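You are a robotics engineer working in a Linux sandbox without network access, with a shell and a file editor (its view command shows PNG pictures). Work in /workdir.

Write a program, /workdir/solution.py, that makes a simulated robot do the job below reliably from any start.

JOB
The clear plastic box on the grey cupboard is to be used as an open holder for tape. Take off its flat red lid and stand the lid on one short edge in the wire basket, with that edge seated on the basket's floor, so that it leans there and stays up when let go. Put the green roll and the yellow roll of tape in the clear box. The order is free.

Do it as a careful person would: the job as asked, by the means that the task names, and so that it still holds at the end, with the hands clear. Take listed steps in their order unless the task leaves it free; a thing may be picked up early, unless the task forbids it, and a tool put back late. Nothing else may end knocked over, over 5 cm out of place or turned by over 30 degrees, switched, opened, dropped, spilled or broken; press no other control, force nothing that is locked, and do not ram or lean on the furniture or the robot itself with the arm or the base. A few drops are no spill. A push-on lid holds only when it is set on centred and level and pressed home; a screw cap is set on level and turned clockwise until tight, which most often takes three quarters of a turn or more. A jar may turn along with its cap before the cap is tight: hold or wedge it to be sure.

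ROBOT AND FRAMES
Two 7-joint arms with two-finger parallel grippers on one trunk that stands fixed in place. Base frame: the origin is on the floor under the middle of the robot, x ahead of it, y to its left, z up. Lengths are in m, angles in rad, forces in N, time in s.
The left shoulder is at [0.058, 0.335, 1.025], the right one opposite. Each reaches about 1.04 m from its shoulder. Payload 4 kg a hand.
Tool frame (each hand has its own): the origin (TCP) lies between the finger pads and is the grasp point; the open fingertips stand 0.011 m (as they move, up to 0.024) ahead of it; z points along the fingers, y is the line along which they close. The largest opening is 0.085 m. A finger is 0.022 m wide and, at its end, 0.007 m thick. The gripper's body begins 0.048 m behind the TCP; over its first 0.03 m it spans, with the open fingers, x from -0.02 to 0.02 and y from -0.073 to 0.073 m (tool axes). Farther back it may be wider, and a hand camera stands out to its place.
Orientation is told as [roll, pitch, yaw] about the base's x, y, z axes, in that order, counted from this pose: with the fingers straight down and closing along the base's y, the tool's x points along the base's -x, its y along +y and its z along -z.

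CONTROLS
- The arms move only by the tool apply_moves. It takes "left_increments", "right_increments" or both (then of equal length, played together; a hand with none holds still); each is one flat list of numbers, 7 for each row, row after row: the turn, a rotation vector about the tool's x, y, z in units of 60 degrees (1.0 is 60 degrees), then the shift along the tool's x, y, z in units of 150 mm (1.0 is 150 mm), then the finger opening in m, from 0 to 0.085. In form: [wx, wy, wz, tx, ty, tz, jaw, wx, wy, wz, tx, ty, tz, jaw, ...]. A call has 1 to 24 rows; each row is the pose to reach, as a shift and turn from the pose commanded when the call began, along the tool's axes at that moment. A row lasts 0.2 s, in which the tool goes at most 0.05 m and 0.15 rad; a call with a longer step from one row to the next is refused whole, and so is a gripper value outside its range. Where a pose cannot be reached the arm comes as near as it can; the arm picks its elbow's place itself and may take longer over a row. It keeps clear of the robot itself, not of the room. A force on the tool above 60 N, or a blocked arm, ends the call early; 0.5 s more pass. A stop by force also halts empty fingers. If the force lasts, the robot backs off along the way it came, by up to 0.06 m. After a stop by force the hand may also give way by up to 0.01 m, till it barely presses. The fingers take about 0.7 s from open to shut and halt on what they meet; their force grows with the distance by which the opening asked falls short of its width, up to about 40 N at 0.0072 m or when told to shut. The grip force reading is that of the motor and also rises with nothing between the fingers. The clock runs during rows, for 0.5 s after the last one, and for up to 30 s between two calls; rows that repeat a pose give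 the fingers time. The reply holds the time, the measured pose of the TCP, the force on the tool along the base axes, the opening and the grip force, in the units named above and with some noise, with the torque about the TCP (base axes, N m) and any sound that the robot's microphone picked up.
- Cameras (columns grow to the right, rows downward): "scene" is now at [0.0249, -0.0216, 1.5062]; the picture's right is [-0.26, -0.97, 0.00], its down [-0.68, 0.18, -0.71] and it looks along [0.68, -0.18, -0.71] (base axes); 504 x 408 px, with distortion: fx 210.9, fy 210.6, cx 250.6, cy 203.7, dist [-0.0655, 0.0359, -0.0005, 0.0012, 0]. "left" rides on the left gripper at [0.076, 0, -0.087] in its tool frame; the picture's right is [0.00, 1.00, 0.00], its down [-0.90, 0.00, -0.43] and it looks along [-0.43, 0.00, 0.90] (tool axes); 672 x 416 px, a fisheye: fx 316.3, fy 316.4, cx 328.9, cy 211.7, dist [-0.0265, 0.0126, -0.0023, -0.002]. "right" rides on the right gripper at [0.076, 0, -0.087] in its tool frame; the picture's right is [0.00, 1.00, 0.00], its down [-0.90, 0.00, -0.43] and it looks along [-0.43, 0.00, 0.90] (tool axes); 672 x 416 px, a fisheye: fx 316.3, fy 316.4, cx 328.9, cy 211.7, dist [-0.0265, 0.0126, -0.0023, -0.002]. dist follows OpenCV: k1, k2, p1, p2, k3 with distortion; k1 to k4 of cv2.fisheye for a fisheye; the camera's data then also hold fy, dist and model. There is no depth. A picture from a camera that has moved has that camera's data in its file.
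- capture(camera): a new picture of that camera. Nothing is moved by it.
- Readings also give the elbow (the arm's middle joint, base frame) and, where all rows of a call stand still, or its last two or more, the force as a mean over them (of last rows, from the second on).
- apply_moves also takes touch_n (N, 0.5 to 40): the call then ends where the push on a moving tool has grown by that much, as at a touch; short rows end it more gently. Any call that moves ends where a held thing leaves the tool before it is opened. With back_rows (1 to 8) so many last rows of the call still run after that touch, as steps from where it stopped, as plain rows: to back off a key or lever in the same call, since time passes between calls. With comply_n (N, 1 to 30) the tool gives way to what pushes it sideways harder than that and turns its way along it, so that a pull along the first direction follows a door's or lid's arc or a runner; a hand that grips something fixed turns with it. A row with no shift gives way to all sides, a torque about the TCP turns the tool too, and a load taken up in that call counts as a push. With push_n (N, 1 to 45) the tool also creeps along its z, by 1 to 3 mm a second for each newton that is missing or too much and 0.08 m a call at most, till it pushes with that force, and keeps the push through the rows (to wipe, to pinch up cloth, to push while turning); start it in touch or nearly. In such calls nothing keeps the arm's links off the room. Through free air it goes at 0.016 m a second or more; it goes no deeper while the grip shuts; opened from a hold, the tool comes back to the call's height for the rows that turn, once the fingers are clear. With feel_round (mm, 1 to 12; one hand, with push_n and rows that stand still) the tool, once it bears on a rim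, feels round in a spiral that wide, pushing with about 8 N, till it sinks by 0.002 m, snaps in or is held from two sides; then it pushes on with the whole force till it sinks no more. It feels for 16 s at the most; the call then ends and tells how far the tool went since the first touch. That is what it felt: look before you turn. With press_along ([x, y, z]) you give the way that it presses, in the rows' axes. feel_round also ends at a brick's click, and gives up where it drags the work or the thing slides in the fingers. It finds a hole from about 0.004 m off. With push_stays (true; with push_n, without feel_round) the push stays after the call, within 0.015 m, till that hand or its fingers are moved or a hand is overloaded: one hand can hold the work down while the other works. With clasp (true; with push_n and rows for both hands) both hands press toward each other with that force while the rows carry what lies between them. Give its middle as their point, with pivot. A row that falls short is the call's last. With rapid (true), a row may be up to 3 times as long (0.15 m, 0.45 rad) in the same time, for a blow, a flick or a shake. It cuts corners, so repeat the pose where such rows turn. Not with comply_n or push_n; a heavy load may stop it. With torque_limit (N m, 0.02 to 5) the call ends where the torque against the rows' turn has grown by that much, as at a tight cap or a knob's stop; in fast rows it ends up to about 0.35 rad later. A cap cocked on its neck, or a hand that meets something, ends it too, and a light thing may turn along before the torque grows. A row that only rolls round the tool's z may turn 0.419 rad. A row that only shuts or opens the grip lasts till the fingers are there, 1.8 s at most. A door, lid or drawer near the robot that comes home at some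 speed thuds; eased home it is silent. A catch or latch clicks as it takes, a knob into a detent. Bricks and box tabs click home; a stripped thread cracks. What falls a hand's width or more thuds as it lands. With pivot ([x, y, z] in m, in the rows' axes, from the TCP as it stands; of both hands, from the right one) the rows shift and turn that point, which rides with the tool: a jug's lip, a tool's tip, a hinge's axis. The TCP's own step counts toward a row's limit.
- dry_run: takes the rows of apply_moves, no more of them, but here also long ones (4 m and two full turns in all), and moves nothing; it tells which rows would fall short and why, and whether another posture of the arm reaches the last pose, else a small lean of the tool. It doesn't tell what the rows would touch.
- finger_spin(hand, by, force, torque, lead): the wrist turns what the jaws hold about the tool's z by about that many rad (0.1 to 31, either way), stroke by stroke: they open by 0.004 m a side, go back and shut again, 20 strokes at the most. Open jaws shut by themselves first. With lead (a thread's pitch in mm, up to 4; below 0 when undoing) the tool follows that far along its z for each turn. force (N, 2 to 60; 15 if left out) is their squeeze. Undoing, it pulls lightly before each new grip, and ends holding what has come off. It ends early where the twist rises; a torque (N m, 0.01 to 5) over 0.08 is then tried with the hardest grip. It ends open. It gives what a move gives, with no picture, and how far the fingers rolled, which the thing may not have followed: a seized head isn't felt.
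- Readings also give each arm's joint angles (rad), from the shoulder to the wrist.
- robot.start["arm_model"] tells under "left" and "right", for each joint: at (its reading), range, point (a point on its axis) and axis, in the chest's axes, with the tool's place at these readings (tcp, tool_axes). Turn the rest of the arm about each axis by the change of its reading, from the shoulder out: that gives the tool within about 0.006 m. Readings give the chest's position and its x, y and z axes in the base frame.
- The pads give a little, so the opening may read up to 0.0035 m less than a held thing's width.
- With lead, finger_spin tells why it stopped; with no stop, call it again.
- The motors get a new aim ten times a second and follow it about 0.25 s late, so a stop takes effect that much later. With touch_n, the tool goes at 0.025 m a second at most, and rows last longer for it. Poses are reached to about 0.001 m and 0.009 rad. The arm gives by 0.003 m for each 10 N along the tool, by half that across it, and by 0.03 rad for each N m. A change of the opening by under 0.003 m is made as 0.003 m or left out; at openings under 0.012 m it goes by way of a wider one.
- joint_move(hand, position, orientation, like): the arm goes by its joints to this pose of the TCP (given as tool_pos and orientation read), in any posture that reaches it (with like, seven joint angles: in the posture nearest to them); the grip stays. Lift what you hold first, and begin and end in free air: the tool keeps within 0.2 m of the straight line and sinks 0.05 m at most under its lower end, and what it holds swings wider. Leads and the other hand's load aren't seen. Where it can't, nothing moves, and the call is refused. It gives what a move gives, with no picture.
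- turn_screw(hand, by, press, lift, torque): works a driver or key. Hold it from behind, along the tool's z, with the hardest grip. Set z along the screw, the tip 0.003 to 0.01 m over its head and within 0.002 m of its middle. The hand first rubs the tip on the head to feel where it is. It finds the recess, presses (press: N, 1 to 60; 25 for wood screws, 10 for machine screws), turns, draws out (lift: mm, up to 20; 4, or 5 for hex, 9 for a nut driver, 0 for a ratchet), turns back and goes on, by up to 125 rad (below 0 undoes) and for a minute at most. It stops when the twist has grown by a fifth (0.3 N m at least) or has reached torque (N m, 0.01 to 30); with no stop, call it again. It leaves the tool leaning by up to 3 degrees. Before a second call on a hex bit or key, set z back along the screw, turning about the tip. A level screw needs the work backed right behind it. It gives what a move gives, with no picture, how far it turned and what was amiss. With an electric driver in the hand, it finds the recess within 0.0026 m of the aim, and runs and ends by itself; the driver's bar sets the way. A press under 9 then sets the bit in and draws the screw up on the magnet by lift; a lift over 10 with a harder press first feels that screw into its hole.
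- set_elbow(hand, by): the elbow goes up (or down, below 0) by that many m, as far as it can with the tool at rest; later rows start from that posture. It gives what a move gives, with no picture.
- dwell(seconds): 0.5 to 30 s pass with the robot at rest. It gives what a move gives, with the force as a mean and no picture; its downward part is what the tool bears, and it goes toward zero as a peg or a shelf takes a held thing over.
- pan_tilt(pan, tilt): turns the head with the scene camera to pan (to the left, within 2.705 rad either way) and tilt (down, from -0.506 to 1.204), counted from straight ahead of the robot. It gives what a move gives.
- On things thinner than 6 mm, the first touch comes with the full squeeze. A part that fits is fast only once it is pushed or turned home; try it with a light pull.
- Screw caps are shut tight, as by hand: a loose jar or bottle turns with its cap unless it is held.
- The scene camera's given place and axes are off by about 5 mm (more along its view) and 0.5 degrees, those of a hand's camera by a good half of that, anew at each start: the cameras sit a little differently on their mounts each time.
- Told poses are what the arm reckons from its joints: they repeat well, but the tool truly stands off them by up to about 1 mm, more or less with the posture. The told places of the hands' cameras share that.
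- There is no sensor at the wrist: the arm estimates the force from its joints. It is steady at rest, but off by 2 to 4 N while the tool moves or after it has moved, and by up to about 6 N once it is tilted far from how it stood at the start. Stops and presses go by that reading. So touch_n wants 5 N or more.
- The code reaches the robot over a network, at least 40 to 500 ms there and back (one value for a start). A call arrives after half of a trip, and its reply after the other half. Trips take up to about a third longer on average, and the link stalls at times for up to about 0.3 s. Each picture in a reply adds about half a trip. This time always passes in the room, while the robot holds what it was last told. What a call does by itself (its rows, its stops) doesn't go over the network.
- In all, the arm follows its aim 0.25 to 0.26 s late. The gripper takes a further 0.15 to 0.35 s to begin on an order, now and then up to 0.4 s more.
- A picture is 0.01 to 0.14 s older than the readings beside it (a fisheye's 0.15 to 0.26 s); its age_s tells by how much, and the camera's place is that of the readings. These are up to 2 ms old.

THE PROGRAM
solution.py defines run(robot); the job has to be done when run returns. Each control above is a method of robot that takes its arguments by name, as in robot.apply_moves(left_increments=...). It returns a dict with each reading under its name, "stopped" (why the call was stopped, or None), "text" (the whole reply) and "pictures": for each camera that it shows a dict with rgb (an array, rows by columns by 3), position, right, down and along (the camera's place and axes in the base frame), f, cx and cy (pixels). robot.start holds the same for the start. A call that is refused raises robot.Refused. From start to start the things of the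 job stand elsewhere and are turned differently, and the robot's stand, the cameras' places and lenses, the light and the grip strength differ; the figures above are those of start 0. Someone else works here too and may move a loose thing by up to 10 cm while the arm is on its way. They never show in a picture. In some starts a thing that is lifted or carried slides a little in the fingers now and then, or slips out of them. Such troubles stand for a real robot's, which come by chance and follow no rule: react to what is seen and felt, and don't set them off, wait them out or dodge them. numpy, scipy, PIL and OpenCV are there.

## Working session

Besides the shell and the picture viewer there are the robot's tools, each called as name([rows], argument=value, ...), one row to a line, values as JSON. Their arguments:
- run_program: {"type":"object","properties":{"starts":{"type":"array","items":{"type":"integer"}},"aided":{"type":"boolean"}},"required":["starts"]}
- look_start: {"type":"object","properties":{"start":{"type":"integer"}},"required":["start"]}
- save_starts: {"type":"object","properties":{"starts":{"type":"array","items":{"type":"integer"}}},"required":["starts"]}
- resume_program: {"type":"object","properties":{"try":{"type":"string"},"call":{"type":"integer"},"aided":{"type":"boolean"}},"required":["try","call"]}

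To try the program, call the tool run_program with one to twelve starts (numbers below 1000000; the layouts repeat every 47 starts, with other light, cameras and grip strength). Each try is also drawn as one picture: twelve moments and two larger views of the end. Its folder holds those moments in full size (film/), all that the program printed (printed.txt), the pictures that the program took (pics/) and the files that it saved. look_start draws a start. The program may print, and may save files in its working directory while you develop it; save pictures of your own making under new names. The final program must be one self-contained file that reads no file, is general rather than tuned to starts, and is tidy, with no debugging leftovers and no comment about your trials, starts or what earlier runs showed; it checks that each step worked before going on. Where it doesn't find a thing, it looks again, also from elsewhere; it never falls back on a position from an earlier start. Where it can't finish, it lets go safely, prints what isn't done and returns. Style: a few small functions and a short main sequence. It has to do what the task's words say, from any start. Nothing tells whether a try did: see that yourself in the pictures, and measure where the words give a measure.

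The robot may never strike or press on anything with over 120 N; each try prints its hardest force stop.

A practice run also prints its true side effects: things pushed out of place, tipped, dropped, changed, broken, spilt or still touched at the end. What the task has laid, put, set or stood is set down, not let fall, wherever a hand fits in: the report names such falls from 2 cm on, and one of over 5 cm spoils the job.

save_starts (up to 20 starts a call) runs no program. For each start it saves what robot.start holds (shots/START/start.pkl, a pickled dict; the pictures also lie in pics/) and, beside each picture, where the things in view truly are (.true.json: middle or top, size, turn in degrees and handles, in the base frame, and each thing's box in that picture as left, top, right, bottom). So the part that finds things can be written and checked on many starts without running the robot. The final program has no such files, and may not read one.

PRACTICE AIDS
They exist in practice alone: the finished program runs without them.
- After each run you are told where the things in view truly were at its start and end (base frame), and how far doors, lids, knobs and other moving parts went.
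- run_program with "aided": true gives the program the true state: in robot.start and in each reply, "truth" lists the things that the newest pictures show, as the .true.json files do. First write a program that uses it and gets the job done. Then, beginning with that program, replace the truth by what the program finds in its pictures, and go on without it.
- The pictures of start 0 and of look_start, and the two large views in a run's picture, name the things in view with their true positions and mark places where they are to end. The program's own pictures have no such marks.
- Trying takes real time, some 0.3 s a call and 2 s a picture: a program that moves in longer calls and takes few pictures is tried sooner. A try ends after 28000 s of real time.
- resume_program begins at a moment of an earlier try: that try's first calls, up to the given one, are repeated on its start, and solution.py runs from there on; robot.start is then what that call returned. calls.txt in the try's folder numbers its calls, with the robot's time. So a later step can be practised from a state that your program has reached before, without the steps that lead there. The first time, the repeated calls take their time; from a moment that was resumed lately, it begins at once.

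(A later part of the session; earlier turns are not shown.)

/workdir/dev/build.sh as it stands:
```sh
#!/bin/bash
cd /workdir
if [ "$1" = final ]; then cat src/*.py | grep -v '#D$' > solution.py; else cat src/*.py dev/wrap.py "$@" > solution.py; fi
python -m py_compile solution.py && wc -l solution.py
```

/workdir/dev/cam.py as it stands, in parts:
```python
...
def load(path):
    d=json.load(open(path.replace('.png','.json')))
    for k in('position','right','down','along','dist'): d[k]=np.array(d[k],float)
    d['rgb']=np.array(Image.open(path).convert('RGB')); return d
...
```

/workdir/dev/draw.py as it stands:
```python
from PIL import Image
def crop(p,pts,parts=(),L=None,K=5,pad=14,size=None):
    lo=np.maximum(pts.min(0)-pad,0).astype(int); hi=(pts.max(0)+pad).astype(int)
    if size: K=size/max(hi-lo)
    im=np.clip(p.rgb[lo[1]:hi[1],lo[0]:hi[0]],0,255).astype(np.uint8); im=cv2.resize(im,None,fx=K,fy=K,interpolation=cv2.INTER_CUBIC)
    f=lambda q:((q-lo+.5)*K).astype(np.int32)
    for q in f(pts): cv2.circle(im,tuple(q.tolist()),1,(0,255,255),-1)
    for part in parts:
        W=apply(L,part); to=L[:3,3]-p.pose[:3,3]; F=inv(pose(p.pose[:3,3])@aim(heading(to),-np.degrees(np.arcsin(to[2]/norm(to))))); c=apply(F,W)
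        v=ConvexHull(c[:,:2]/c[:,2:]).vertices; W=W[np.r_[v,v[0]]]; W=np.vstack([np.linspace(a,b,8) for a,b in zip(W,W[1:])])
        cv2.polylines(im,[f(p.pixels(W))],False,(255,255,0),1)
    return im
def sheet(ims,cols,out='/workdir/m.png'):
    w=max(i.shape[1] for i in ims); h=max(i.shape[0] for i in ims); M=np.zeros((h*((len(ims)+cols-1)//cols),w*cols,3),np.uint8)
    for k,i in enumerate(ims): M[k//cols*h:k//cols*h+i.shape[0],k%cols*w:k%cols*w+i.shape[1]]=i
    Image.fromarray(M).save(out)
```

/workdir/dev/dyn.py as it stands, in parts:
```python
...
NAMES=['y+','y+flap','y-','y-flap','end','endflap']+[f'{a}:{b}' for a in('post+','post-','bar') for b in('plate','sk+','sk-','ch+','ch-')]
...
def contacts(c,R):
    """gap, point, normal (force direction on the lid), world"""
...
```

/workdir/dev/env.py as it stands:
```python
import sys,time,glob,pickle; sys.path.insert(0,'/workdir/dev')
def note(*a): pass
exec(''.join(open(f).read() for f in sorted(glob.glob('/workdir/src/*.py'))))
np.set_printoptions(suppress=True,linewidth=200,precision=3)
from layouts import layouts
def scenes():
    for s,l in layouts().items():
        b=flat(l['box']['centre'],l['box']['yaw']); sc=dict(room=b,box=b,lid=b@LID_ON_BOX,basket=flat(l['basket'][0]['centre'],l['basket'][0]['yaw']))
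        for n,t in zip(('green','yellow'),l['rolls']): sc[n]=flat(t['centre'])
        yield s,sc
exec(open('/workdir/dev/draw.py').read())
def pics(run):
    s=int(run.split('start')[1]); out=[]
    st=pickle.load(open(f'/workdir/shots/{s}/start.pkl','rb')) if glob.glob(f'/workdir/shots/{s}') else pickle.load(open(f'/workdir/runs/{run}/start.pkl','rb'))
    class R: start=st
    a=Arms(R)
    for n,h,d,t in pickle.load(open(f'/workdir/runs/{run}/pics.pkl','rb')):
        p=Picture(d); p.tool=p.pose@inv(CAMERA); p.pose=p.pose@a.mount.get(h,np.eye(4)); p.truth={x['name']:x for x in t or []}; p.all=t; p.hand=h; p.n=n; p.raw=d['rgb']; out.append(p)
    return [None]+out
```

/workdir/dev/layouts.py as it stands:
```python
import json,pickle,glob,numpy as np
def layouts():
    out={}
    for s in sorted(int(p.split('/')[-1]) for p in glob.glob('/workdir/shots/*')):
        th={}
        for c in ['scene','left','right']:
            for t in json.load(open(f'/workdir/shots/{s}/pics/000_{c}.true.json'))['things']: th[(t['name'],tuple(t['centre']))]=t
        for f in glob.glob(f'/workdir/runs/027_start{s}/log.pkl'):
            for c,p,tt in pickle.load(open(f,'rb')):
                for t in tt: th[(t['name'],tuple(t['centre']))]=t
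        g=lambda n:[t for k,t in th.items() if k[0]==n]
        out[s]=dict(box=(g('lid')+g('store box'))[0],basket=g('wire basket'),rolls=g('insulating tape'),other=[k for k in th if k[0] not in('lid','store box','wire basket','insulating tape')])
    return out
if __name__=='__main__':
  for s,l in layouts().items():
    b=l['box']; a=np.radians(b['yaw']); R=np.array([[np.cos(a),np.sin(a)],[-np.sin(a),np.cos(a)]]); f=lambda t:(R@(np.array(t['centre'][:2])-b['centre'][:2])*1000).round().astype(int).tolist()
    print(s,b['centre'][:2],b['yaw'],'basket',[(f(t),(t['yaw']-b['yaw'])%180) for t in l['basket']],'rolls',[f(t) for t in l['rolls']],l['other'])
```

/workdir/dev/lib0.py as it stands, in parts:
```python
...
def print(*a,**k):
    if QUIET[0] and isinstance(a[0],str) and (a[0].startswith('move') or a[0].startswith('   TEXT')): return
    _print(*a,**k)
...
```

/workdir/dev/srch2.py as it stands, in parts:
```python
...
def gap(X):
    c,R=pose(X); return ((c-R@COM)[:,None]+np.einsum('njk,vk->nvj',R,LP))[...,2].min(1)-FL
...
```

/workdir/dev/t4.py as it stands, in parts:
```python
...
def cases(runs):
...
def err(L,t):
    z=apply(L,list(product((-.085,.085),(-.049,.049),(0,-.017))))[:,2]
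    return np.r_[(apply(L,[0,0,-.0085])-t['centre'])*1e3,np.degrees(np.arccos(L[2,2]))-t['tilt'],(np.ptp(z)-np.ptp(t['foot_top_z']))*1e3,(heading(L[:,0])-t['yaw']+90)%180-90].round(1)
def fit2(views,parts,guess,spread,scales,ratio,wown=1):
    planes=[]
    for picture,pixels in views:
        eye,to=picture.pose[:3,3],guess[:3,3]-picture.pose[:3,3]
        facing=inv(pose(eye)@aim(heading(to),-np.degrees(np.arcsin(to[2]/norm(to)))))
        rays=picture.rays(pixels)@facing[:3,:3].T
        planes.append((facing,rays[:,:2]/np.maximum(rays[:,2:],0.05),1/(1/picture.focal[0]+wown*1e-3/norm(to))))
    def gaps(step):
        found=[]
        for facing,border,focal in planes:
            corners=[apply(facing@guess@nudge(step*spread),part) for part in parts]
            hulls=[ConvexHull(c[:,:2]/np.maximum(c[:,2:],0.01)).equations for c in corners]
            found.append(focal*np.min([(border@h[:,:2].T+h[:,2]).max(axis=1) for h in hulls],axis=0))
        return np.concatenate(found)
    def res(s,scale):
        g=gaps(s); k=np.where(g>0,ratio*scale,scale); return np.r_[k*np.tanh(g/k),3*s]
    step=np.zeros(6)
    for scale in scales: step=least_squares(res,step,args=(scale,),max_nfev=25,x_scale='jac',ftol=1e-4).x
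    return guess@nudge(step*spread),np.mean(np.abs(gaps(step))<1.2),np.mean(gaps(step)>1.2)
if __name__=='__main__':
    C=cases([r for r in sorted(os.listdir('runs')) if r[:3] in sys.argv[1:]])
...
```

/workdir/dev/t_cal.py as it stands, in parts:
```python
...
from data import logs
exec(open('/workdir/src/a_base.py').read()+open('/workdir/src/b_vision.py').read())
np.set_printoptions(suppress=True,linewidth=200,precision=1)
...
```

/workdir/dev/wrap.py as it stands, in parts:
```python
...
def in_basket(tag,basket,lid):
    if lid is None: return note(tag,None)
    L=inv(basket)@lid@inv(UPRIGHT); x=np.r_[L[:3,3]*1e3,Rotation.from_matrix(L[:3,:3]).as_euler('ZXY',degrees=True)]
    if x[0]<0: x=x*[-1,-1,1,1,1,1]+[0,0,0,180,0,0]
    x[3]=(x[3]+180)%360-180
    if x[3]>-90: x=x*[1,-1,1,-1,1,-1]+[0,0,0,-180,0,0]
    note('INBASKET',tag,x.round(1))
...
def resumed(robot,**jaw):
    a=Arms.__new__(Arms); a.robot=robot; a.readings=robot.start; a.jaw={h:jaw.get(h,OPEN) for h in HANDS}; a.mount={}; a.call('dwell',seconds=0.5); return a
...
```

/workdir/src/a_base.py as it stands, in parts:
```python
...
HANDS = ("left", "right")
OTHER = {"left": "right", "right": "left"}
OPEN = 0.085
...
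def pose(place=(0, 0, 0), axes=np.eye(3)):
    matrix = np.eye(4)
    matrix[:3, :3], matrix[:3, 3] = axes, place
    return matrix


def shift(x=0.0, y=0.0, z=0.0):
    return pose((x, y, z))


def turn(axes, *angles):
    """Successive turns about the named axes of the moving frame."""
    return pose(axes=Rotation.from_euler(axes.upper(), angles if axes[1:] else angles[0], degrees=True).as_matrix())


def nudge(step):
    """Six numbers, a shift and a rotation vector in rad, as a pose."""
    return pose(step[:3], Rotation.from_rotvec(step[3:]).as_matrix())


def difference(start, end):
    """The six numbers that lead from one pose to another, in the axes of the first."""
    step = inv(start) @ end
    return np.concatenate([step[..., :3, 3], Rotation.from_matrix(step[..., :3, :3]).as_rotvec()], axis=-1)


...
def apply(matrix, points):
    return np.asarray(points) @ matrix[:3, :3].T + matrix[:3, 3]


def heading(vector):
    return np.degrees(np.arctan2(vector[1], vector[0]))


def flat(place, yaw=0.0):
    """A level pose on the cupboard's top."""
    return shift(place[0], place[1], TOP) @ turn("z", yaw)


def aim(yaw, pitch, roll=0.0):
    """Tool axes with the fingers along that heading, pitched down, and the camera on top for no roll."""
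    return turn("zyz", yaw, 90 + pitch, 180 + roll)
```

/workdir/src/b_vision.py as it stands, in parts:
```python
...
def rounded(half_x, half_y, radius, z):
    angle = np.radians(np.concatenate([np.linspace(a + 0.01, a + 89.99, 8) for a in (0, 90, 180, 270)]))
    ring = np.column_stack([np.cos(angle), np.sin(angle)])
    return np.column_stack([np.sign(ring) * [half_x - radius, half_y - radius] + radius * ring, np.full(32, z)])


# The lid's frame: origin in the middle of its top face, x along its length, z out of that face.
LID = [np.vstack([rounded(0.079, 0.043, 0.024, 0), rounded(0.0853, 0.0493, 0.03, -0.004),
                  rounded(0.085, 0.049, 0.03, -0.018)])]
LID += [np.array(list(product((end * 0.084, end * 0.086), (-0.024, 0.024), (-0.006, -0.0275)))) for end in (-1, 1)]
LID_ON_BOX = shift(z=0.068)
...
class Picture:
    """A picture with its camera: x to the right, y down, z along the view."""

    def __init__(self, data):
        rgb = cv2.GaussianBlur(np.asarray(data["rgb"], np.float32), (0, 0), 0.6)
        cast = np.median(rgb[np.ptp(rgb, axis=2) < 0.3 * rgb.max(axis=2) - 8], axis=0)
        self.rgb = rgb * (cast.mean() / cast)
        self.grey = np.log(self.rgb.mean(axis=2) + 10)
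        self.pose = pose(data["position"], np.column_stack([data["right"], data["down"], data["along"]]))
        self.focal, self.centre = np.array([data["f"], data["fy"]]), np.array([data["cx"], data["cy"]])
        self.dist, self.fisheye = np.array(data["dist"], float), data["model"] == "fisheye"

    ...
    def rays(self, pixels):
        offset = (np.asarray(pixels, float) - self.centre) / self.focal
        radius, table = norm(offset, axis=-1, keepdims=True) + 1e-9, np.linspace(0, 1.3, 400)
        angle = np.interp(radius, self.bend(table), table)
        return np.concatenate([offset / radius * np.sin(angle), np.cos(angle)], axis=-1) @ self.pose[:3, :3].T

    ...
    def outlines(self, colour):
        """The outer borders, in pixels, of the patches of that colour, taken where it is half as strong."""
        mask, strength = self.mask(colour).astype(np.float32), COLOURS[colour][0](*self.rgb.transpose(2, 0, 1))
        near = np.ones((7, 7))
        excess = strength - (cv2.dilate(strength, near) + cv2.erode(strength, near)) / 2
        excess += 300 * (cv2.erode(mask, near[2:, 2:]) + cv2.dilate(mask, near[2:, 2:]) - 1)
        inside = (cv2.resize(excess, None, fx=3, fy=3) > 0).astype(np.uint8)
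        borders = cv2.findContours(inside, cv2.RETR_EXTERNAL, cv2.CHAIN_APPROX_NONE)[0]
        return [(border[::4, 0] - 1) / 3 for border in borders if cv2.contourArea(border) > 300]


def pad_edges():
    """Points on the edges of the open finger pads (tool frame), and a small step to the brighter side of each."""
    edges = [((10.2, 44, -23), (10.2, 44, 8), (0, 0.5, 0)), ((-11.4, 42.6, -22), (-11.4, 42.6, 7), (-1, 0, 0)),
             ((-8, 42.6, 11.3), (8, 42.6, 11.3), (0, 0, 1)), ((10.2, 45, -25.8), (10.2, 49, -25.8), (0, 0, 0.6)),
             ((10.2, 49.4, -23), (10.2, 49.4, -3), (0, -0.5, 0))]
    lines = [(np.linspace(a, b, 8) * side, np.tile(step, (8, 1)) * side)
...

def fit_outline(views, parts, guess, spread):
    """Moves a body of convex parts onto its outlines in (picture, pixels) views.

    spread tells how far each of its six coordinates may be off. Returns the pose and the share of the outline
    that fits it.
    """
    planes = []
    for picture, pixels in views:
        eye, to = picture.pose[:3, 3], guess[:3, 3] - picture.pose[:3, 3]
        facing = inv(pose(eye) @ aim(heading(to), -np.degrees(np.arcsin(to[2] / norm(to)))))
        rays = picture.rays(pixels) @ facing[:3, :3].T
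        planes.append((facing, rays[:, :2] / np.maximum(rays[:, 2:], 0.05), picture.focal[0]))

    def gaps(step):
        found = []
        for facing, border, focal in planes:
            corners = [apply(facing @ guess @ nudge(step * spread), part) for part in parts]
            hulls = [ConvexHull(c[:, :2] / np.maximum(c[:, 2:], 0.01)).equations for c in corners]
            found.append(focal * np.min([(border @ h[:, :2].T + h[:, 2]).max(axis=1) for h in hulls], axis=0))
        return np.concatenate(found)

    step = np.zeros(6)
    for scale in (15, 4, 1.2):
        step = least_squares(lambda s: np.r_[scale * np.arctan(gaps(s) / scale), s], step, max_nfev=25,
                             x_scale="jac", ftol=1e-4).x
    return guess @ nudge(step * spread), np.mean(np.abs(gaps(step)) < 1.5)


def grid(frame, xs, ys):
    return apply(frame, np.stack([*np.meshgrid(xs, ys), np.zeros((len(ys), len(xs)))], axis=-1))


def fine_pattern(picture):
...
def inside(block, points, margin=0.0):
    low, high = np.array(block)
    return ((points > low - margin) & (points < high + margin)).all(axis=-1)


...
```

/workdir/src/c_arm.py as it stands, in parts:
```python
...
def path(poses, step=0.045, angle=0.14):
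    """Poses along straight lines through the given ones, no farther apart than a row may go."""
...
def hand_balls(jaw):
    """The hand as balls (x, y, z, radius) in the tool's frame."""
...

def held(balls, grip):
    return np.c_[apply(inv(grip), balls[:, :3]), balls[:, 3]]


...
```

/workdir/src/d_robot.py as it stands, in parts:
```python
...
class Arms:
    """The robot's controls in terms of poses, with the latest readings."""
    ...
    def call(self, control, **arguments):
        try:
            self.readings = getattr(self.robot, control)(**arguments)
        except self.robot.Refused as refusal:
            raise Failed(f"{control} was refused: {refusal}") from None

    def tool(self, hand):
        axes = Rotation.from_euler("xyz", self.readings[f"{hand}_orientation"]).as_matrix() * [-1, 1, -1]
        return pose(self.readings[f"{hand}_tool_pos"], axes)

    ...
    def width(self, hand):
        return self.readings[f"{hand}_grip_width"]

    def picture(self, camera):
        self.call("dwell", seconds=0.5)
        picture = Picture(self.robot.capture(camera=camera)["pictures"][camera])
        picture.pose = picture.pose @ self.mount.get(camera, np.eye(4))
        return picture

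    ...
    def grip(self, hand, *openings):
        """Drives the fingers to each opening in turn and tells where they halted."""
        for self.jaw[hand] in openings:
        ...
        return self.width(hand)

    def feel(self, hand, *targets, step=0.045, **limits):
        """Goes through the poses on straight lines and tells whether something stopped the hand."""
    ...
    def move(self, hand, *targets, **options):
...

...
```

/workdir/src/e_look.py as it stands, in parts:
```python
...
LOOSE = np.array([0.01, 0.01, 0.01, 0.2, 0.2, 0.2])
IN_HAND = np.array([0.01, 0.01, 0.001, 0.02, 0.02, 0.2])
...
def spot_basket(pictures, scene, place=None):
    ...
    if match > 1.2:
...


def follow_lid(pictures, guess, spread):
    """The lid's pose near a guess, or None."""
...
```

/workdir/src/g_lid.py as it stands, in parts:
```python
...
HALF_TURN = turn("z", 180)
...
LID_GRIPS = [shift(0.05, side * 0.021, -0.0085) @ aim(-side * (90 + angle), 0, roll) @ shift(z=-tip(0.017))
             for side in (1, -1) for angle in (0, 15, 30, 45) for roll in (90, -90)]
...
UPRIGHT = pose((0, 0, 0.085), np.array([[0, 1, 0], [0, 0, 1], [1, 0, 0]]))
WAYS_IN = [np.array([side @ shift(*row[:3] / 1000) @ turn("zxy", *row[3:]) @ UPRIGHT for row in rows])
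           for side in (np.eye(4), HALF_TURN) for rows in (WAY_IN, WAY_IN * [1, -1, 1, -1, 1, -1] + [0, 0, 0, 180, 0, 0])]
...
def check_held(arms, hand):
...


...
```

View /workdir/m.png

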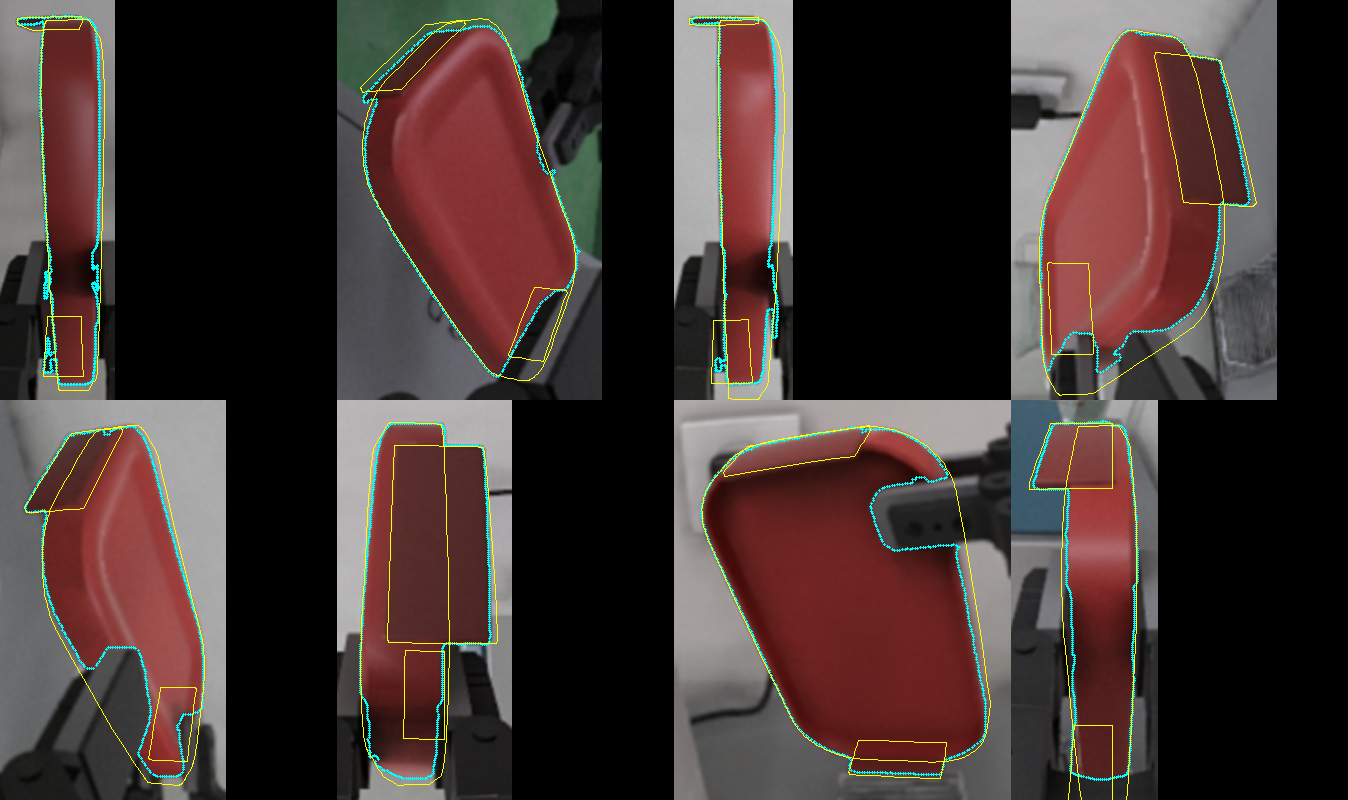

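```bash
cd /workdir && cat > dev/t5.py <<'E'
__name__='x'
exec(open('/workdir/dev/t4.py').read())
C=cases(['031_start2','031_start30','031_start7'])
def unhidden(p,o,balls):
    to=balls[:,:3]-p.pose[:3,3]; r=p.rays(o); al=r@to.T
    d=np.sqrt(np.maximum((to**2).sum(1)-al**2,0))-balls[:,3]
    return o[~((d<0.005)&(al>0.05)).any(1)]
def shape(v):
    hx,hy,r,t,bx,bz,fw,fd,fx,f0=np.array(v[:10])/1000
    return [np.vstack([rounded(hx-bx,hy-bx,r-bx,0),rounded(hx-bx/3.5,hy-bx/3.5,r-bx/3.5,-bz/3.5),rounded(hx,hy,r,-bz),rounded(hx,hy,r,-t)])]+[np.array(list(product((e*(fx-.002),e*fx),(-fw,fw),(-f0,-fd)))) for e in(-1,1)]
D=[]
for name,views,L0,t in C:
    if name.split()[0] in('031_start2:9','031_start2:11','031_start7:9'): continue
    ps=list({id(p):p for p,o in views}.values()); c=np.array(t['centre'])
    own=min(ps,key=lambda p:norm(p.tool[:3,3]-c))
    balls=np.vstack([held(hand_balls(0.017 if p is own else OPEN),inv(p.tool)) for p in ps])
    for p in ps:
        o=unhidden(p,max((o for q,o in views if q is p),key=len),balls)
        D.append([name,p is own,p,o,shift(*(c-apply(L0,[0,0,-.0085])))@L0,t,L0])
def gaps(p,o,L,parts):
    eye,to=p.pose[:3,3],L[:3,3]-p.pose[:3,3]; F=inv(pose(eye)@aim(heading(to),-np.degrees(np.arcsin(to[2]/norm(to))))); r=p.rays(o)@F[:3,:3].T; b=r[:,:2]/r[:,2:]
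    hulls=[ConvexHull(c[:,:2]/c[:,2:]).equations for c in[apply(F@L,q) for q in parts]]
    return np.min([(b@h[:,:2].T+h[:,2]).max(1) for h in hulls],0)*p.focal[0]
if len(sys.argv)>1:
    v0=np.array([85,49,30,17,5,4,24,27.5,86,6,0.]); sv=np.array([.3,.3,3,.3,3,3,2,2,1,1,1.]); N=len(D); sp=np.array([.002,.002,.002,.01,.01,.04])
    from scipy.sparse import lil_matrix
    def res(x,k):
        v=v0+x[:11]*sv; parts=shape(v); out=[x*2]
        for i,d in enumerate(D): out.append(k*np.arctan((gaps(d[2],d[3][::2],d[4]@nudge(x[11+6*i:17+6*i]*sp),parts)-v[10])/k))
        return np.concatenate(out)
    n=[len(d[3][::2]) for d in D]; S=lil_matrix((11+6*N+sum(n),11+6*N)); S.setdiag(1); r=11+6*N
    for i,m in enumerate(n): S[r:r+m,:11]=1; S[r:r+m,11+6*i:17+6*i]=1; r+=m
    x=np.zeros(11+6*N)
    for k in(8,2,1):
        x=least_squares(res,x,args=(k,),jac_sparsity=S,max_nfev=30,x_scale='jac').x; print(k,v0+x[:11]*sv)
    v=v0+x[:11]*sv; ims=[]
    for i,d in enumerate(D):
        L=d[4]@nudge(x[11+6*i:17+6*i]*sp); g=gaps(d[2],d[3],L,shape(v)); print(d[0],d[1],err(L,d[5]),np.mean(abs(g-v[10])<1).round(2)); ims.append(crop(d[2],d[3],shape(v),L,size=330))
    sheet(ims,5)
E
time python dev/t5.py fit
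```

```text
8 [85.057 48.778 29.906 16.812  3.744  4.362 24.474 26.372 85.397  7.717 -0.448]
2 [84.916 48.738 29.946 16.92   4.215  4.425 24.56  26.48  85.125  6.027 -0.295]
1 [84.901 48.8   30.379 16.955  4.37   4.744 24.58  26.496 84.998  6.018 -0.366]
031_start2:5 hand_over True [-0.9 -0.5  0.9 -1.5 -3.9  0.8] 0.92
031_start2:5 hand_over False [-0.3 -0.7  1.6 -1.1 -2.   0.3] 0.91
031_start2:7 stand_lid False [-0.2  0.2 -0.7 -0.1 -0.1  0.3] 0.99
031_start2:7 stand_lid True [-0.2  0.1 -0.7 -0.3 -0.1  0.1] 0.94
031_start30:5 hand_over True [-0.5 -0.6  2.1 -2.4 -3.6  1.7] 0.96
031_start30:5 hand_over False [ 0.9  2.5  0.3 -1.3 -1.1  0. ] 0.9
031_start30:7 hand_over False [-0.5 -1.3  0.1 -2.7 -8.5  1. ] 0.52
031_start30:7 hand_over True [ 0.1  1.   3.6 -2.4 -8.1  0.2] 0.7
031_start30:9 stand_lid False [-1.   0.  -0.4 -0.1  1.   0.2] 0.96
031_start30:9 stand_lid True [ 0.3 -0.9 -0.1 -0.5  1.3  0.2] 1.0
031_start7:5 hand_over True [-1.1  0.   2.5 -2.2 -4.4  0.6] 0.84
031_start7:5 hand_over False [ 0.6 -0.8 -0.  -2.6 -4.8 -0.1] 0.74
031_start7:7 stand_lid False [ 1.5 -0.9  0.   0.  -0.3  0.1] 0.78
031_start7:7 stand_lid True [-0.4 -0.   0.9 -0.3 -0.9  2.2] 0.87
real	0m8.883s
user	0m8.809s
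sys	0m0.292s
```

View /workdir/m.png

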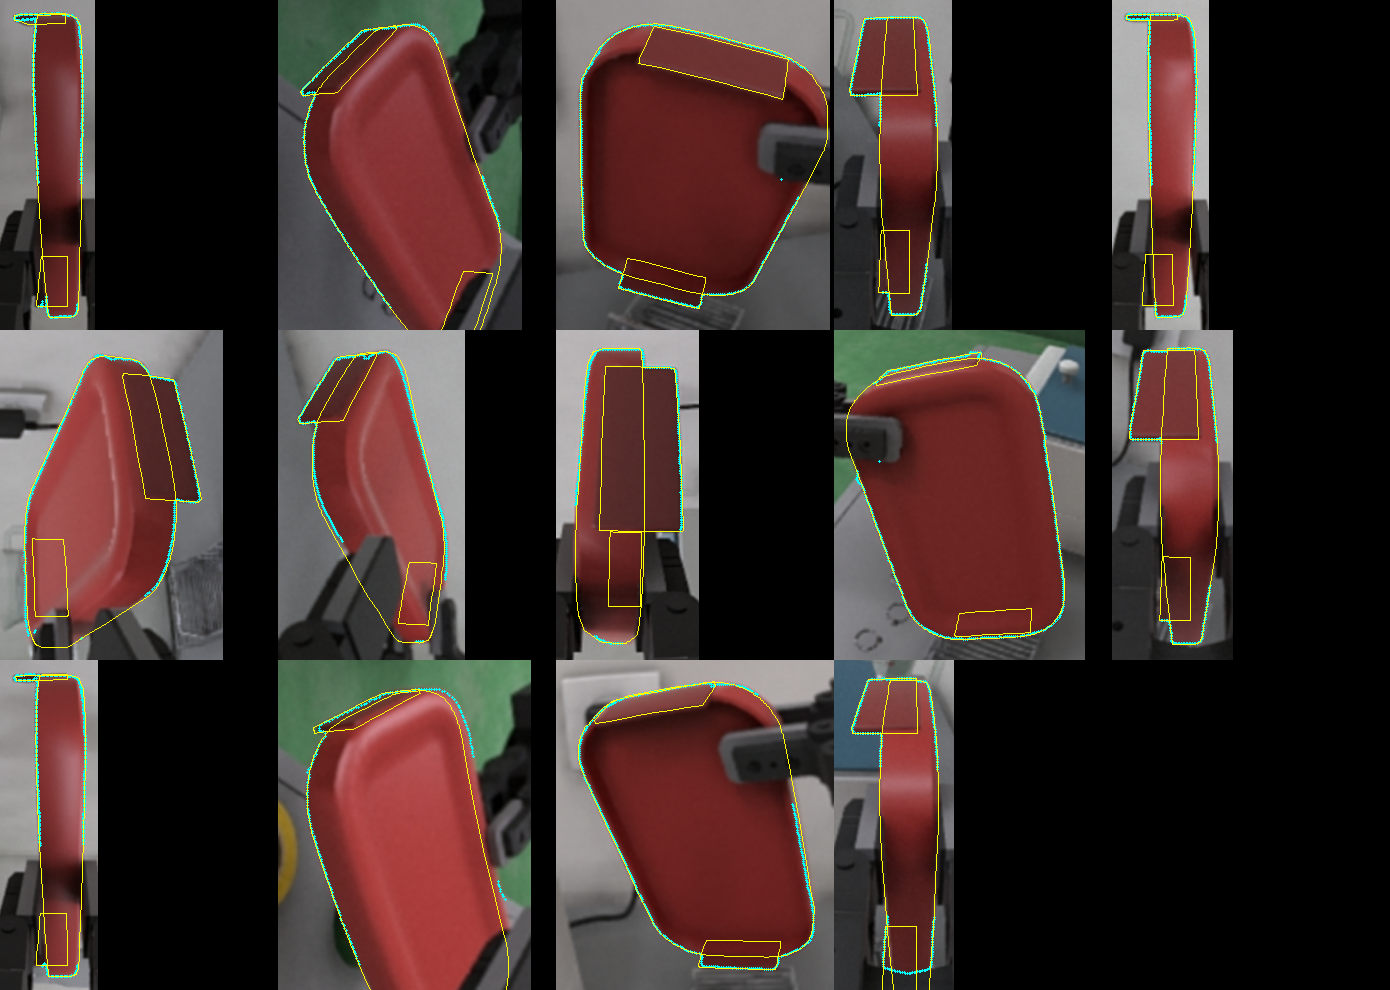

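```bash
cd /workdir && cat > /tmp/v.py <<'E'
exec(open('/workdir/dev/t5.py').read())
LID=shape([85,49,30,17,4.4,4.7,24.5,26.5,85,6])
src=open('/workdir/dev/t4.py').read(); exec(src[src.index('def fit2'):src.index("if __name__")].replace('return np.concatenate(found)','return np.concatenate(found)+0.45'))
for a,b in zip(D[::2],D[1::2]):
    if a[1]: a,b=b,a
    sp=IN_HAND if 'stand' in a[0] else LOOSE
    print(a[0],'guess',err(a[6],a[5]))
    for tag,vs in (('other',[a]),('own  ',[b]),('both ',[a,b])):
        for r in (1.5,):
            L,s,o=fit2([(v[2],v[3]) for v in vs],LID,a[6],sp,(15,4,1.2),r,0.3); print('    ',tag,r,err(L,a[5]),round(s,2),round(o,2))
E
python /tmp/v.py 2>/dev/null
```

```text
031_start2:5 hand_over guess [ 0.3 -0.   1.3  nan -4.1 -0.2]
     other 1.5 [-0.5 -0.9  2.3 -0.1 -0.4  0.1] 1.0 0.0
     own   1.5 [-0.7  0.2  0.3 -0.6 -2.5  1.6] 0.94 0.0
     both  1.5 [-0.7  0.2  0.8 -1.1 -3.1  1.4] 0.96 0.0
031_start2:7 stand_lid guess [-3.  -0.2  0.3 -0.1  0.7  2.3]
     other 1.5 [-0.3  0.2 -0.7 -0.1 -0.   0.6] 1.0 0.0
     own   1.5 [-0.7  0.  -0.5 -0.3  0.   0.4] 1.0 0.0
     both  1.5 [-0.4  0.2 -0.6 -0.2  0.   0.5] 1.0 0.0
031_start30:5 hand_over guess [ 0.3 -0.4  2.5  nan -4.5 -0.3]
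     other 1.5 [-1.2  2.5  1.4 -0.2  1.5  0.4] 0.98 0.0
     own   1.5 [-0.6 -0.2  1.3 -1.4 -2.   2. ] 1.0 0.0
     both  1.5 [-2.9  1.7  1.4 -1.2 -1.5 -0.1] 0.86 0.02
031_start30:7 hand_over guess [  4.9  -0.8   5.5   nan -12.1  -2.3]
     other 1.5 [-0.  -2.6  1.1 -0.2 -0.   0.7] 0.98 0.0
     own   1.5 [-1.3  0.8  1.2 -0.4 -1.   0.1] 1.0 0.0
     both  1.5 [-1.   0.8  1.7 -0.8 -2.4  0.2] 0.97 0.0
031_start30:9 stand_lid guess [ 1.3  0.4  5.5 -0.3 -0.2 -2.7]
     other 1.5 [-1.   0.  -0.3 -0.2  1.1  0.3] 0.99 0.01
     own   1.5 [ 0.  -0.6  0.  -0.5  1.4  0.5] 1.0 0.0
     both  1.5 [-1.   0.1 -0.  -0.4  1.  -0.5] 0.96 0.01
031_start7:5 hand_over guess [ 1.7  0.3  2.7  nan -5.5 -0.8]
     other 1.5 [ 0.  -1.2  2.9  0.6  1.5 -0.1] 1.0 0.0
     own   1.5 [-0.6  1.1  0.5  0.2  0.4  1.6] 1.0 0.0
     both  1.5 [-0.4  1.1  1.  -0.2 -1.1  1.6] 0.94 0.02
031_start7:7 stand_lid guess [-4.1 -1.2  4.  -0.2  2.4 -6.2]
     other 1.5 [ 0.8 -0.4  0.3 -0.1 -0.7  1.4] 0.9 0.0
     own   1.5 [-1.5 -0.4  1.6 -0.3 -1.   2.7] 0.9 0.0
     both  1.5 [ 0.   0.1  0.7 -0.3 -1.1  3. ] 0.88 0.0
```

```bash
cd /workdir && cat dev/path.py dev/x2.py; grep -n -B1 -A3 'capture' runs/031_start7/calls.txt | cut -c1-110 | sed -n '22,34p'; grep -n -B1 -A3 'capture' runs/031_start2/calls.txt | cut -c1-110 | sed -n '22,30p'; python - <<'E'
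import re
p='/workdir/src/b_vision.py'; s=open(p).read()
s=s.replace('''LID = [np.vstack([rounded(0.079, 0.043, 0.024, 0), rounded(0.0853, 0.0493, 0.03, -0.004),
                  rounded(0.085, 0.049, 0.03, -0.018)])]
LID += [np.array(list(product((end * 0.084, end * 0.086), (-0.024, 0.024), (-0.006, -0.0275)))) for end in (-1, 1)]''',
'''LID = [np.vstack([rounded(0.085 - bevel, 0.049 - bevel, 0.03 - bevel, z)
                  for bevel, z in ((0.0044, 0), (0.0013, -0.0013), (0, -0.0047), (0, -0.017))])]
LID += [np.array(list(product((end * 0.083, end * 0.085), (-0.0245, 0.0245), (-0.006, -0.0265)))) for end in (-1, 1)]''')
s=s.replace('''    """A picture with its camera: x to the right, y down, z along the view."""

    def __init__(self, data):''','''    """A picture with its camera (x to the right, y down, z along the view) and balls around what blocks its view."""

    def __init__(self, data, screens=np.zeros((0, 4))):
        self.screens = screens''')
s=s.replace('''cv2.contourArea(border) > 300]
''','''cv2.contourArea(border) > 300]

    def uncovered(self, pixels):
        """The pixels that are neither at the picture's edge nor at something that blocks the view."""
        to, rays = self.screens[:, :3] - self.pose[:3, 3], self.rays(pixels)
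        covered = (norm(np.cross(rays[:, None], to), axis=2) < self.screens[:, 3] + 0.005) & (rays @ to.T > 0.05)
        return pixels[~covered.any(axis=1) & inside(((0, 0), self.grey.shape[::-1]), pixels, -3)]
''')
a=s.index('def fit_outline'); b=s.index('def grid(')
s=s[:a]+'''def fit_outline(views, parts, guess, spread):
    """Moves a body of convex parts onto its outlines in (picture, pixels) views.

    spread tells how far each of its six coordinates may be off. Returns the pose and the share of the outline
    that fits it.
    """
    planes = []
    for picture, pixels in views:
        eye, to = picture.pose[:3, 3], guess[:3, 3] - picture.pose[:3, 3]
        facing = inv(pose(eye) @ aim(heading(to), -np.degrees(np.arcsin(to[2] / norm(to)))))
        rays = picture.rays(picture.uncovered(pixels)) @ facing[:3, :3].T
        if len(rays) > 0.3 * len(pixels):
            planes.append((facing, rays[:, :2] / np.maximum(rays[:, 2:], 0.05), 1 / picture.focal[0] + 3e-4 / norm(to)))
    if not planes:
        return guess, 0

    def gaps(step):
        found = []
        for facing, border, blur in planes:
            corners = [apply(facing @ guess @ nudge(step * spread), part) for part in parts]
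            hulls = [ConvexHull(c[:, :2] / np.maximum(c[:, 2:], 0.01)).equations for c in corners]
            found.append(np.min([(border @ h[:, :2].T + h[:, 2]).max(axis=1) for h in hulls], axis=0) / blur + 0.3)
        return np.concatenate(found)

    step = np.zeros(6)
    for scale in (15, 4, 1.2):
        step = least_squares(lambda s: np.r_[scale * np.arctan(gaps(s) / scale), 2 * s], step, max_nfev=25,
                             x_scale="jac", ftol=1e-4).x
    return guess @ nudge(step * spread), np.mean(np.abs(gaps(step)) < 1.2)


'''+s[b:]
open(p,'w').write(s)
p='/workdir/src/d_robot.py'; s=open(p).read()
s=s.replace('''        picture = Picture(self.robot.capture(camera=camera)["pictures"][camera])
''','''        hands = np.vstack([placed(hand_balls(self.width(hand)), self.tool(hand)) for hand in HANDS])
        picture = Picture(self.robot.capture(camera=camera)["pictures"][camera], hands)
''')
open(p,'w').write(s)
p='/workdir/src/c_arm.py'; s=open(p).read()
s=s.replace('''def held(balls, grip):
    return np.c_[apply(inv(grip), balls[:, :3]), balls[:, 3]]''','''def placed(balls, where):
    return np.c_[apply(where, balls[:, :3]), balls[:, 3]]''')
open(p,'w').write(s)
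for p in ('f_rolls','g_lid'):
    p=f'/workdir/src/{p}.py'; s=open(p).read(); s=re.sub(r'\bheld\((\w+_BALLS), grip\)',r'placed(\1, inv(grip))',s); open(p,'w').write(s)
E
```

```text
import sys; sys.path.insert(0,'dev')
from dyn import *
np.set_printoptions(suppress=True,linewidth=220)
def plan(F,seed=0):
    F=np.array(F,float); rng=np.random.default_rng(seed)
    def score(S,M):
        P=np.vstack([np.linspace(S,M,30),np.linspace(M,F,16)[1:-1]]); d=contacts(*pose(P))[0].min(1)
        want=np.r_[np.linspace(7,2.0,30),np.linspace(2.0,0,16)[1:-1]]
        return np.sum(np.maximum(want-d,0)**2)+0.002*np.sum((M-F)[3:]**2)+0.002*np.sum((S-M)[3:]**2),d
    M=F.copy(); M[2]+=3; S=M.copy(); S[2]=70; S[4]=M[4]=min(F[4],10); S[0]-=10; M[0]-=5
    best=score(S,M)[0]
    for it in range(2500):
        s=2 if it<1200 else 0.6
        S2=S+rng.normal(0,s,6)*(rng.random(6)<0.3); S2[2]=70; M2=M+rng.normal(0,s,6)*(rng.random(6)<0.3)
        v=score(S2,M2)[0]
        if v<best: best,S,M=v,S2,M2
    return S,M,F,score(S,M)[1]
if __name__=='__main__':
    for F in eval(sys.argv[1]):
        S,M,F,d=plan(F); print([S.round(1).tolist(),M.round(1).tolist(),F.tolist()],',  #',d[::5].round(1))
def _run(robot):
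    arms=resumed(robot,left=0,right=0); arms.picture('right'); lid=shift(z=0.03)@flat((0.7782,-0.0276),41)@LID_ON_BOX
    for y,z,pitch in[(42,-6,0),(42,-6,-5),(42,-6,-10),(42,-6,-14),(44,-6,-14),(46,-6,-14),(48,-6,-14),(50,-6,-14),(53,-6,-14),(56,-6,-14),(56,0,-14),(56,10,-14)]:
        arms.feel('left',lid@shift(0,y/1e3,z/1e3)@aim(-90,pitch,-90)@shift(z=-tip(0.017)),step=0.003); note('RES',y,z,pitch,brief(arms))
        if (y,pitch) in((42,-14),(50,-14)): arms.picture('right'); arms.picture('left')
42:42 95.1 s capture
43-43 97.1 s apply_moves
44-44 98.8 s apply_moves
45-45 100.7 s apply_moves
--
57-57 129.8 s dwell
58:58 130.0 s capture
59-59 131.3 s dwell
60:60 131.5 s capture
61-61 135.0 s apply_moves
62-62 137.5 s apply_moves
63-63 141.9 s apply_moves
64-64 143.1 s dwell
42:42 90.5 s capture
43-43 92.3 s apply_moves
44-44 93.8 s apply_moves
45-45 95.5 s apply_moves
--
57-57 123.5 s dwell
58:58 123.7 s capture
59-59 125.0 s dwell
60:60 125.2 s capture
```

```bash
cd /workdir && cat > dev/paths2.py <<'E'
import sys,pickle; sys.path.insert(0,'dev')
from dyn import *
from srch2 import gap
from scipy.optimize import minimize
np.set_printoptions(suppress=True,linewidth=220)
def deepest(l,t):
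    best=None
    for x0 in ([30+0.7*l,-5+0.7*t,30,-120],[33+0.6*l,-4+0.7*t,26,-118],[34+0.5*l,-6+0.7*t,22,-122]):
        r=minimize(lambda x:x[2],x0,method='SLSQP',constraints={'type':'ineq','fun':lambda x:contacts(*pose(np.r_[x,l,t]))[0][0]})
        if contacts(*pose(np.r_[r.x,l,t]))[0].min()>-0.05 and (best is None or r.x[2]<best[2]): best=r.x
    return np.r_[best,l,t]
def freest(F,dz,start):
    z=F[2]+dz
    r=minimize(lambda x:-x[3]+0.004*(x[2]-F[3])**2,np.r_[start[[0,1,3]],0],method='SLSQP',bounds=[(20,50),(-25,0),(-125,-100),(0,9)],constraints={'type':'ineq','fun':lambda x:contacts(*pose(np.r_[x[:2],z,x[2],F[4:]]))[0][0]-x[3]})
    return np.r_[r.x[:2],z,r.x[2],F[4:]],r.x[3]
def way(l,t):
    F=deepest(l,t); M,m=freest(F,8,F); S,s=freest(F,19,M); d=contacts(*pose(F))[0][0]
    H=S.copy(); H[2]=80
    print(F.round(1),gap(F[None]).round(1),[NAMES[i] for i in np.nonzero(d<0.05)[0]],M[[0,1,3]].round(1),round(m,1),S[[0,1,3]].round(1),round(s,1),contacts(*pose(np.linspace(H,S,20)))[0].min().round(1))
    return np.array([H,S,M,F,F-[0,0,4,0,0,0]]).round(1).tolist()
if __name__=='__main__':
    W={(l,t):way(l,t) for l in(3,6,9,13,17) for t in(-5,-8,-11,-14,-17)}
    open('dev/ways.py','w').write('WAYS='+repr(W)+'\n')
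E
time python dev/paths2.py
cat > dev/mounts.py <<'E'
exec(open('/workdir/dev/env.py').read())
class R: start=pickle.load(open(f'/workdir/shots/{sys.argv[1]}/start.pkl','rb'))
print('MOUNT=',{h:m.tolist() for h,m in Arms(R).mount.items()})
E
```

```text
[  38.1   -8.8   18.  -121.3    3.    -5. ] [6.8] ['y+', 'y-', 'end', 'post-:ch+'] [  39.5   -7.4 -116.3] 4.8 [  41.9   -8.5 -118.2] 6.9 5.9
[  36.8  -10.9   18.7 -121.4    3.    -8. ] [6.2] ['y+', 'y-', 'end', 'post-:ch+'] [  38.7   -9.2 -116.4] 4.8 [  40.7   -9.4 -114.3] 8.9 8.0
[  35.5  -12.9   19.7 -121.5    3.   -11. ] [6.] ['y+', 'y-', 'end', 'post-:ch+'] [  38.1  -10.  -117.1] 4.4 [  38.5  -21.7 -120.5] 9.0 9.0
[  34.2  -14.8   21.  -121.6    3.   -14. ] [6.] ['y+', 'y-', 'end', 'post-:ch+'] [  37.5  -10.3 -117.7] 3.9 [  39.7   -9.6 -122.1] 7.8 7.8
[  33.1  -16.4   22.7 -121.8    3.   -17. ] [6.4] ['y+', 'end', 'post-:ch+', 'ywall:v4'] [  36.5  -13.7 -116.7] 5.2 [  38.6  -22.4 -121.8] 9.0 9.0
[  39.1   -9.5   18.6 -121.1    6.    -5. ] [6.] ['y+', 'y-', 'end', 'post-:ch+'] [  40.4   -8.  -115.7] 4.8 [  42.    -8.6 -115.6] 7.7 6.9
[  37.9  -11.6   19.4 -121.2    6.    -8. ] [5.5] ['y+', 'y-', 'end', 'post-:ch+'] [  39.8   -9.3 -116.1] 4.6 [  41.   -11.  -113.7] 9.0 9.0
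[  36.6  -13.6   20.4 -121.3    6.   -11. ] [5.3] ['y+', 'y-', 'end', 'post-:ch+'] [  39.3  -10.1 -116.8] 4.2 [  38.7  -23.7 -121.3] 9.0 9.0
[  35.4  -15.4   21.8 -121.4    6.   -14. ] [5.3] ['y+', 'y-', 'end', 'post-:ch+'] [  38.9  -10.5 -117.5] 3.8 [  37.8  -25.  -121.4] 9.0 9.0
[  34.6  -16.5   23.7 -121.6    6.   -17. ] [6.] ['y+', 'end', 'post-:ch+', 'ywall:v4'] [  37.5  -14.5 -115.6] 5.6 [  39.5  -22.4 -121.6] 9.0 9.0
[  40.2  -10.2   19.3 -120.8    9.    -5. ] [5.3] ['y+', 'y-', 'end', 'post-:ch+'] [  41.5   -8.4 -114.7] 4.8 [  42.2   -8.5 -113.1] 8.2 8.0
[  39.   -12.2   20.1 -120.9    9.    -8. ] [4.8] ['y+', 'y-', 'end', 'post-:ch+'] [  37.    -8.5 -110.5] 4.0 [  41.4  -11.6 -112.8] 9.0 7.9
[  37.8  -14.2   21.2 -120.9    9.   -11. ] [4.6] ['y+', 'y-', 'end', 'post-:ch+'] [  40.4  -10.1 -116.2] 4.0 [  40.2  -19.3 -117.3] 9.0 8.0
[  36.6  -15.9   22.6 -121.     9.   -14. ] [4.7] ['y+', 'y-', 'end', 'post-:ch+'] [  39.8  -11.4 -116.4] 4.1 [  39.4  -25.  -121. ] 9.0 8.3
[  36.2  -16.5   24.8 -121.1    9.   -17. ] [5.8] ['y+', 'end', 'post-:ch+', 'ywall:v4'] [  38.6  -15.1 -114.4] 6.0 [  39.2  -25.  -121.1] 9.0 9.5
[  41.5  -11.1   20.3 -120.4   13.    -5. ] [4.4] ['y+', 'y-', 'end', 'post-:ch+'] [  42.4   -8.7 -114.5] 4.6 [  41.4   -7.5 -107.9] 8.6 8.6
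[  40.4  -13.    21.2 -120.4   13.    -8. ] [4.] ['y+', 'y-', 'end', 'post-:ch+'] [  39.1   -8.8 -111.1] 3.9 [  41.4  -10.8 -109.8] 8.9 8.9
[  39.3  -14.9   22.3 -120.4   13.   -11. ] [3.9] ['y+', 'y-', 'end', 'post-:ch+'] [  35.4   -8.3 -106.4] 3.1 [  41.8  -12.6 -112.4] 8.8 7.4
[  38.5  -16.1   24.1 -120.4   13.   -14. ] [4.4] ['y+', 'end', 'post-:ch+', 'ywall:v4'] [  41.   -12.2 -114.5] 4.6 [  39.5  -16.9 -111.7] 9.0 8.9
[  38.2  -16.6   26.3 -120.2   13.   -17. ] [5.4] ['y+', 'y-flap', 'end', 'post-:ch+'] [  40.   -15.1 -113.2] 6.1 [  39.4  -25.  -120.2] 9.0 8.9
[  42.8  -11.9   21.4 -120.    17.    -5. ] [3.7] ['y+', 'y-', 'end', 'post-:ch+'] [  43.5   -8.8 -113.8] 4.4 [  43.2   -7.5 -108. ] 8.8 8.8
[  41.7  -13.8   22.3 -120.    17.    -8. ] [3.3] ['y+', 'y-', 'end', 'post-:ch+'] [  41.2   -9.1 -111.6] 3.8 [  42.3   -9.5 -107.6] 9.0 9.0
[  40.7  -15.6   23.5 -119.9   17.   -11. ] [3.3] ['y+', 'y-', 'end', 'post-:ch+'] [  37.7   -9.1 -107.2] 3.4 [  42.1  -13.9 -110.5] 9.0 8.9
[  40.4  -15.9   25.7 -119.5   17.   -14. ] [4.3] ['y+', 'end', 'post-:ch+', 'ywall:v4'] [  42.3  -12.4 -112.6] 5.0 [  39.6  -25.  -116.9] 9.0 9.0
[  39.9  -16.9   27.6 -119.3   17.   -17. ] [5.] ['y+', 'y-flap', 'end', 'post-:ch+'] [  41.4  -14.9 -111.9] 6.0 [  39.3  -25.  -117.6] 9.0 9.0
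real	0m2.390s
user	0m2.548s
sys	0m0.040s
```

```bash
cd /workdir && cat > dev/x3.py <<'E'
BASKET_BALLS=np.array([[0.028,0,0.015,0.045],[-0.028,0,0.015,0.045],[0,0.018,0.048,0.018],[0,-0.018,0.048,0.018]])
def rows_for(l,t,d=(0,0,0,0)):
    F=np.array([37.8+0.375*(l-9)+0.39*(t+11),-14.2-0.18*(l-9)+0.62*(t+11),21.2+0.27*(l-9)-0.42*(t+11),-120.9+0.12*(l-9),l,t])+[*d,0,0]
    return np.array([F+[2.4,1.5,58,8,0,0],F+[2.4,1.5,19,8,0,0],F+[2.3,3.7,8,5,0,0],F,F-[0,0,5,0,0,0]])
def ways(W): return [np.array([side@shift(*row[:3]/1000)@turn("zxy",*row[3:])@UPRIGHT for row in rows]) for side in(np.eye(4),HALF_TURN) for rows in(W,W*[1,-1,1,-1,1,-1]+[0,0,0,180,0,0])]
def tr():
    t=TEST['truth']; return f"t{90-t['lid']['tilt']} f{t['lid']['foot_top_z'][0]}"
def see(arms,hand,guess,spread,basket,tag):
    P=[arms.picture(OTHER[hand]),arms.picture(hand)]
    for p in P: p.screens=np.vstack([p.screens,placed(BASKET_BALLS,basket)])
    b=spot_basket(P[:1],{'basket':basket},basket[:3,3]); basket=basket if b is None else b
    lid=follow_lid(P,guess,spread); in_basket(tag+' '+tr(),basket,lid); return lid,basket
def _run(robot):
    hand=HAND; arms=resumed(robot,**{hand:0}); arms.mount={h:np.array(m) for h,m in MOUNT.items()}; arms.picture(OTHER[hand])
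    t=TEST['truth']; basket=flat(t['wire basket']['centre'],t['wire basket']['yaw']); c=np.array(t['lid']['centre'])
    _,k,gi=min((norm(difference(basket@w[0]@g,arms.tool(hand))*[1,1,1,.1,.1,.1]),k,i) for k,w in enumerate(WAYS_IN) for i,g in enumerate(LID_GRIPS)); grip=LID_GRIPS[gi]
    for case in CASES:
        note('CASE',case); way=ways(rows_for(*case))[k]
        lid,basket=see(arms,hand,arms.tool(hand)@inv(grip),IN_HAND,basket,'hover'); grip=inv(lid)@arms.tool(hand); tools=basket@way@grip
        arms.move(hand,*tools[:2],step=0.008)
        if not arms.feel(hand,tools[2],step=0.002,touch_n=8): arms.feel(hand,*tools[3:],step=0.0008,touch_n=5)
        in_basket('felt',basket,arms.tool(hand)@inv(grip))
        lid,basket=see(arms,hand,arms.tool(hand)@inv(grip),IN_HAND,basket,'seen')
        o=[]
        for j in(0.021,0.028,0.038,0.05,0.062): arms.grip(hand,j); o.append(tr())
        arms.call('dwell',seconds=5); note('OPEN',o)
        c=np.array(TEST['truth']['lid']['centre']); foot=apply(lid,[-0.075,0,-0.0085]); a,b=apply(lid,[0,0,-0.0085])-foot,c-foot
        g=shift(*foot)@nudge(np.r_[0,0,0,np.cross(a,b)/norm(a)/norm(b)])@shift(*-foot)@lid
        lid,basket=see(arms,hand,g,LOOSE,basket,'open'); note('GAP',apply(inv(arms.tool(hand))@lid,[0.05,0,-0.0085])[1]*1e3)
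        d=difference(arms.tool(hand),lid@LID_GRIPS[gi])*[1,0,1,0,1,0]; arms.feel(hand,arms.tool(hand)@nudge(d),step=0.004); grip=LID_GRIPS[gi]
        arms.grip(hand,0.04,0.025,0); check_held(arms,hand)
        arms.feel(hand,shift(z=0.008)@arms.tool(hand),*(basket@way@grip)[1::-1],step=0.005)
E
python dev/mounts.py 7 > /tmp/m7.py; python dev/mounts.py 2 > /tmp/m2.py
echo "HAND='right'; CASES=[(9,-11),(6,-11),(9,-14),(6,-14),(6,-8),(9,-8),(13,-11),(13,-14),(3,-11),(3,-14),(3,-8),(9,-17),(6,-17),(17,-11),(17,-14),(13,-17)]" > /tmp/c.py; dev/build.sh dev/x3.py /tmp/m7.py /tmp/c.py
```

```text
966 solution.py
```

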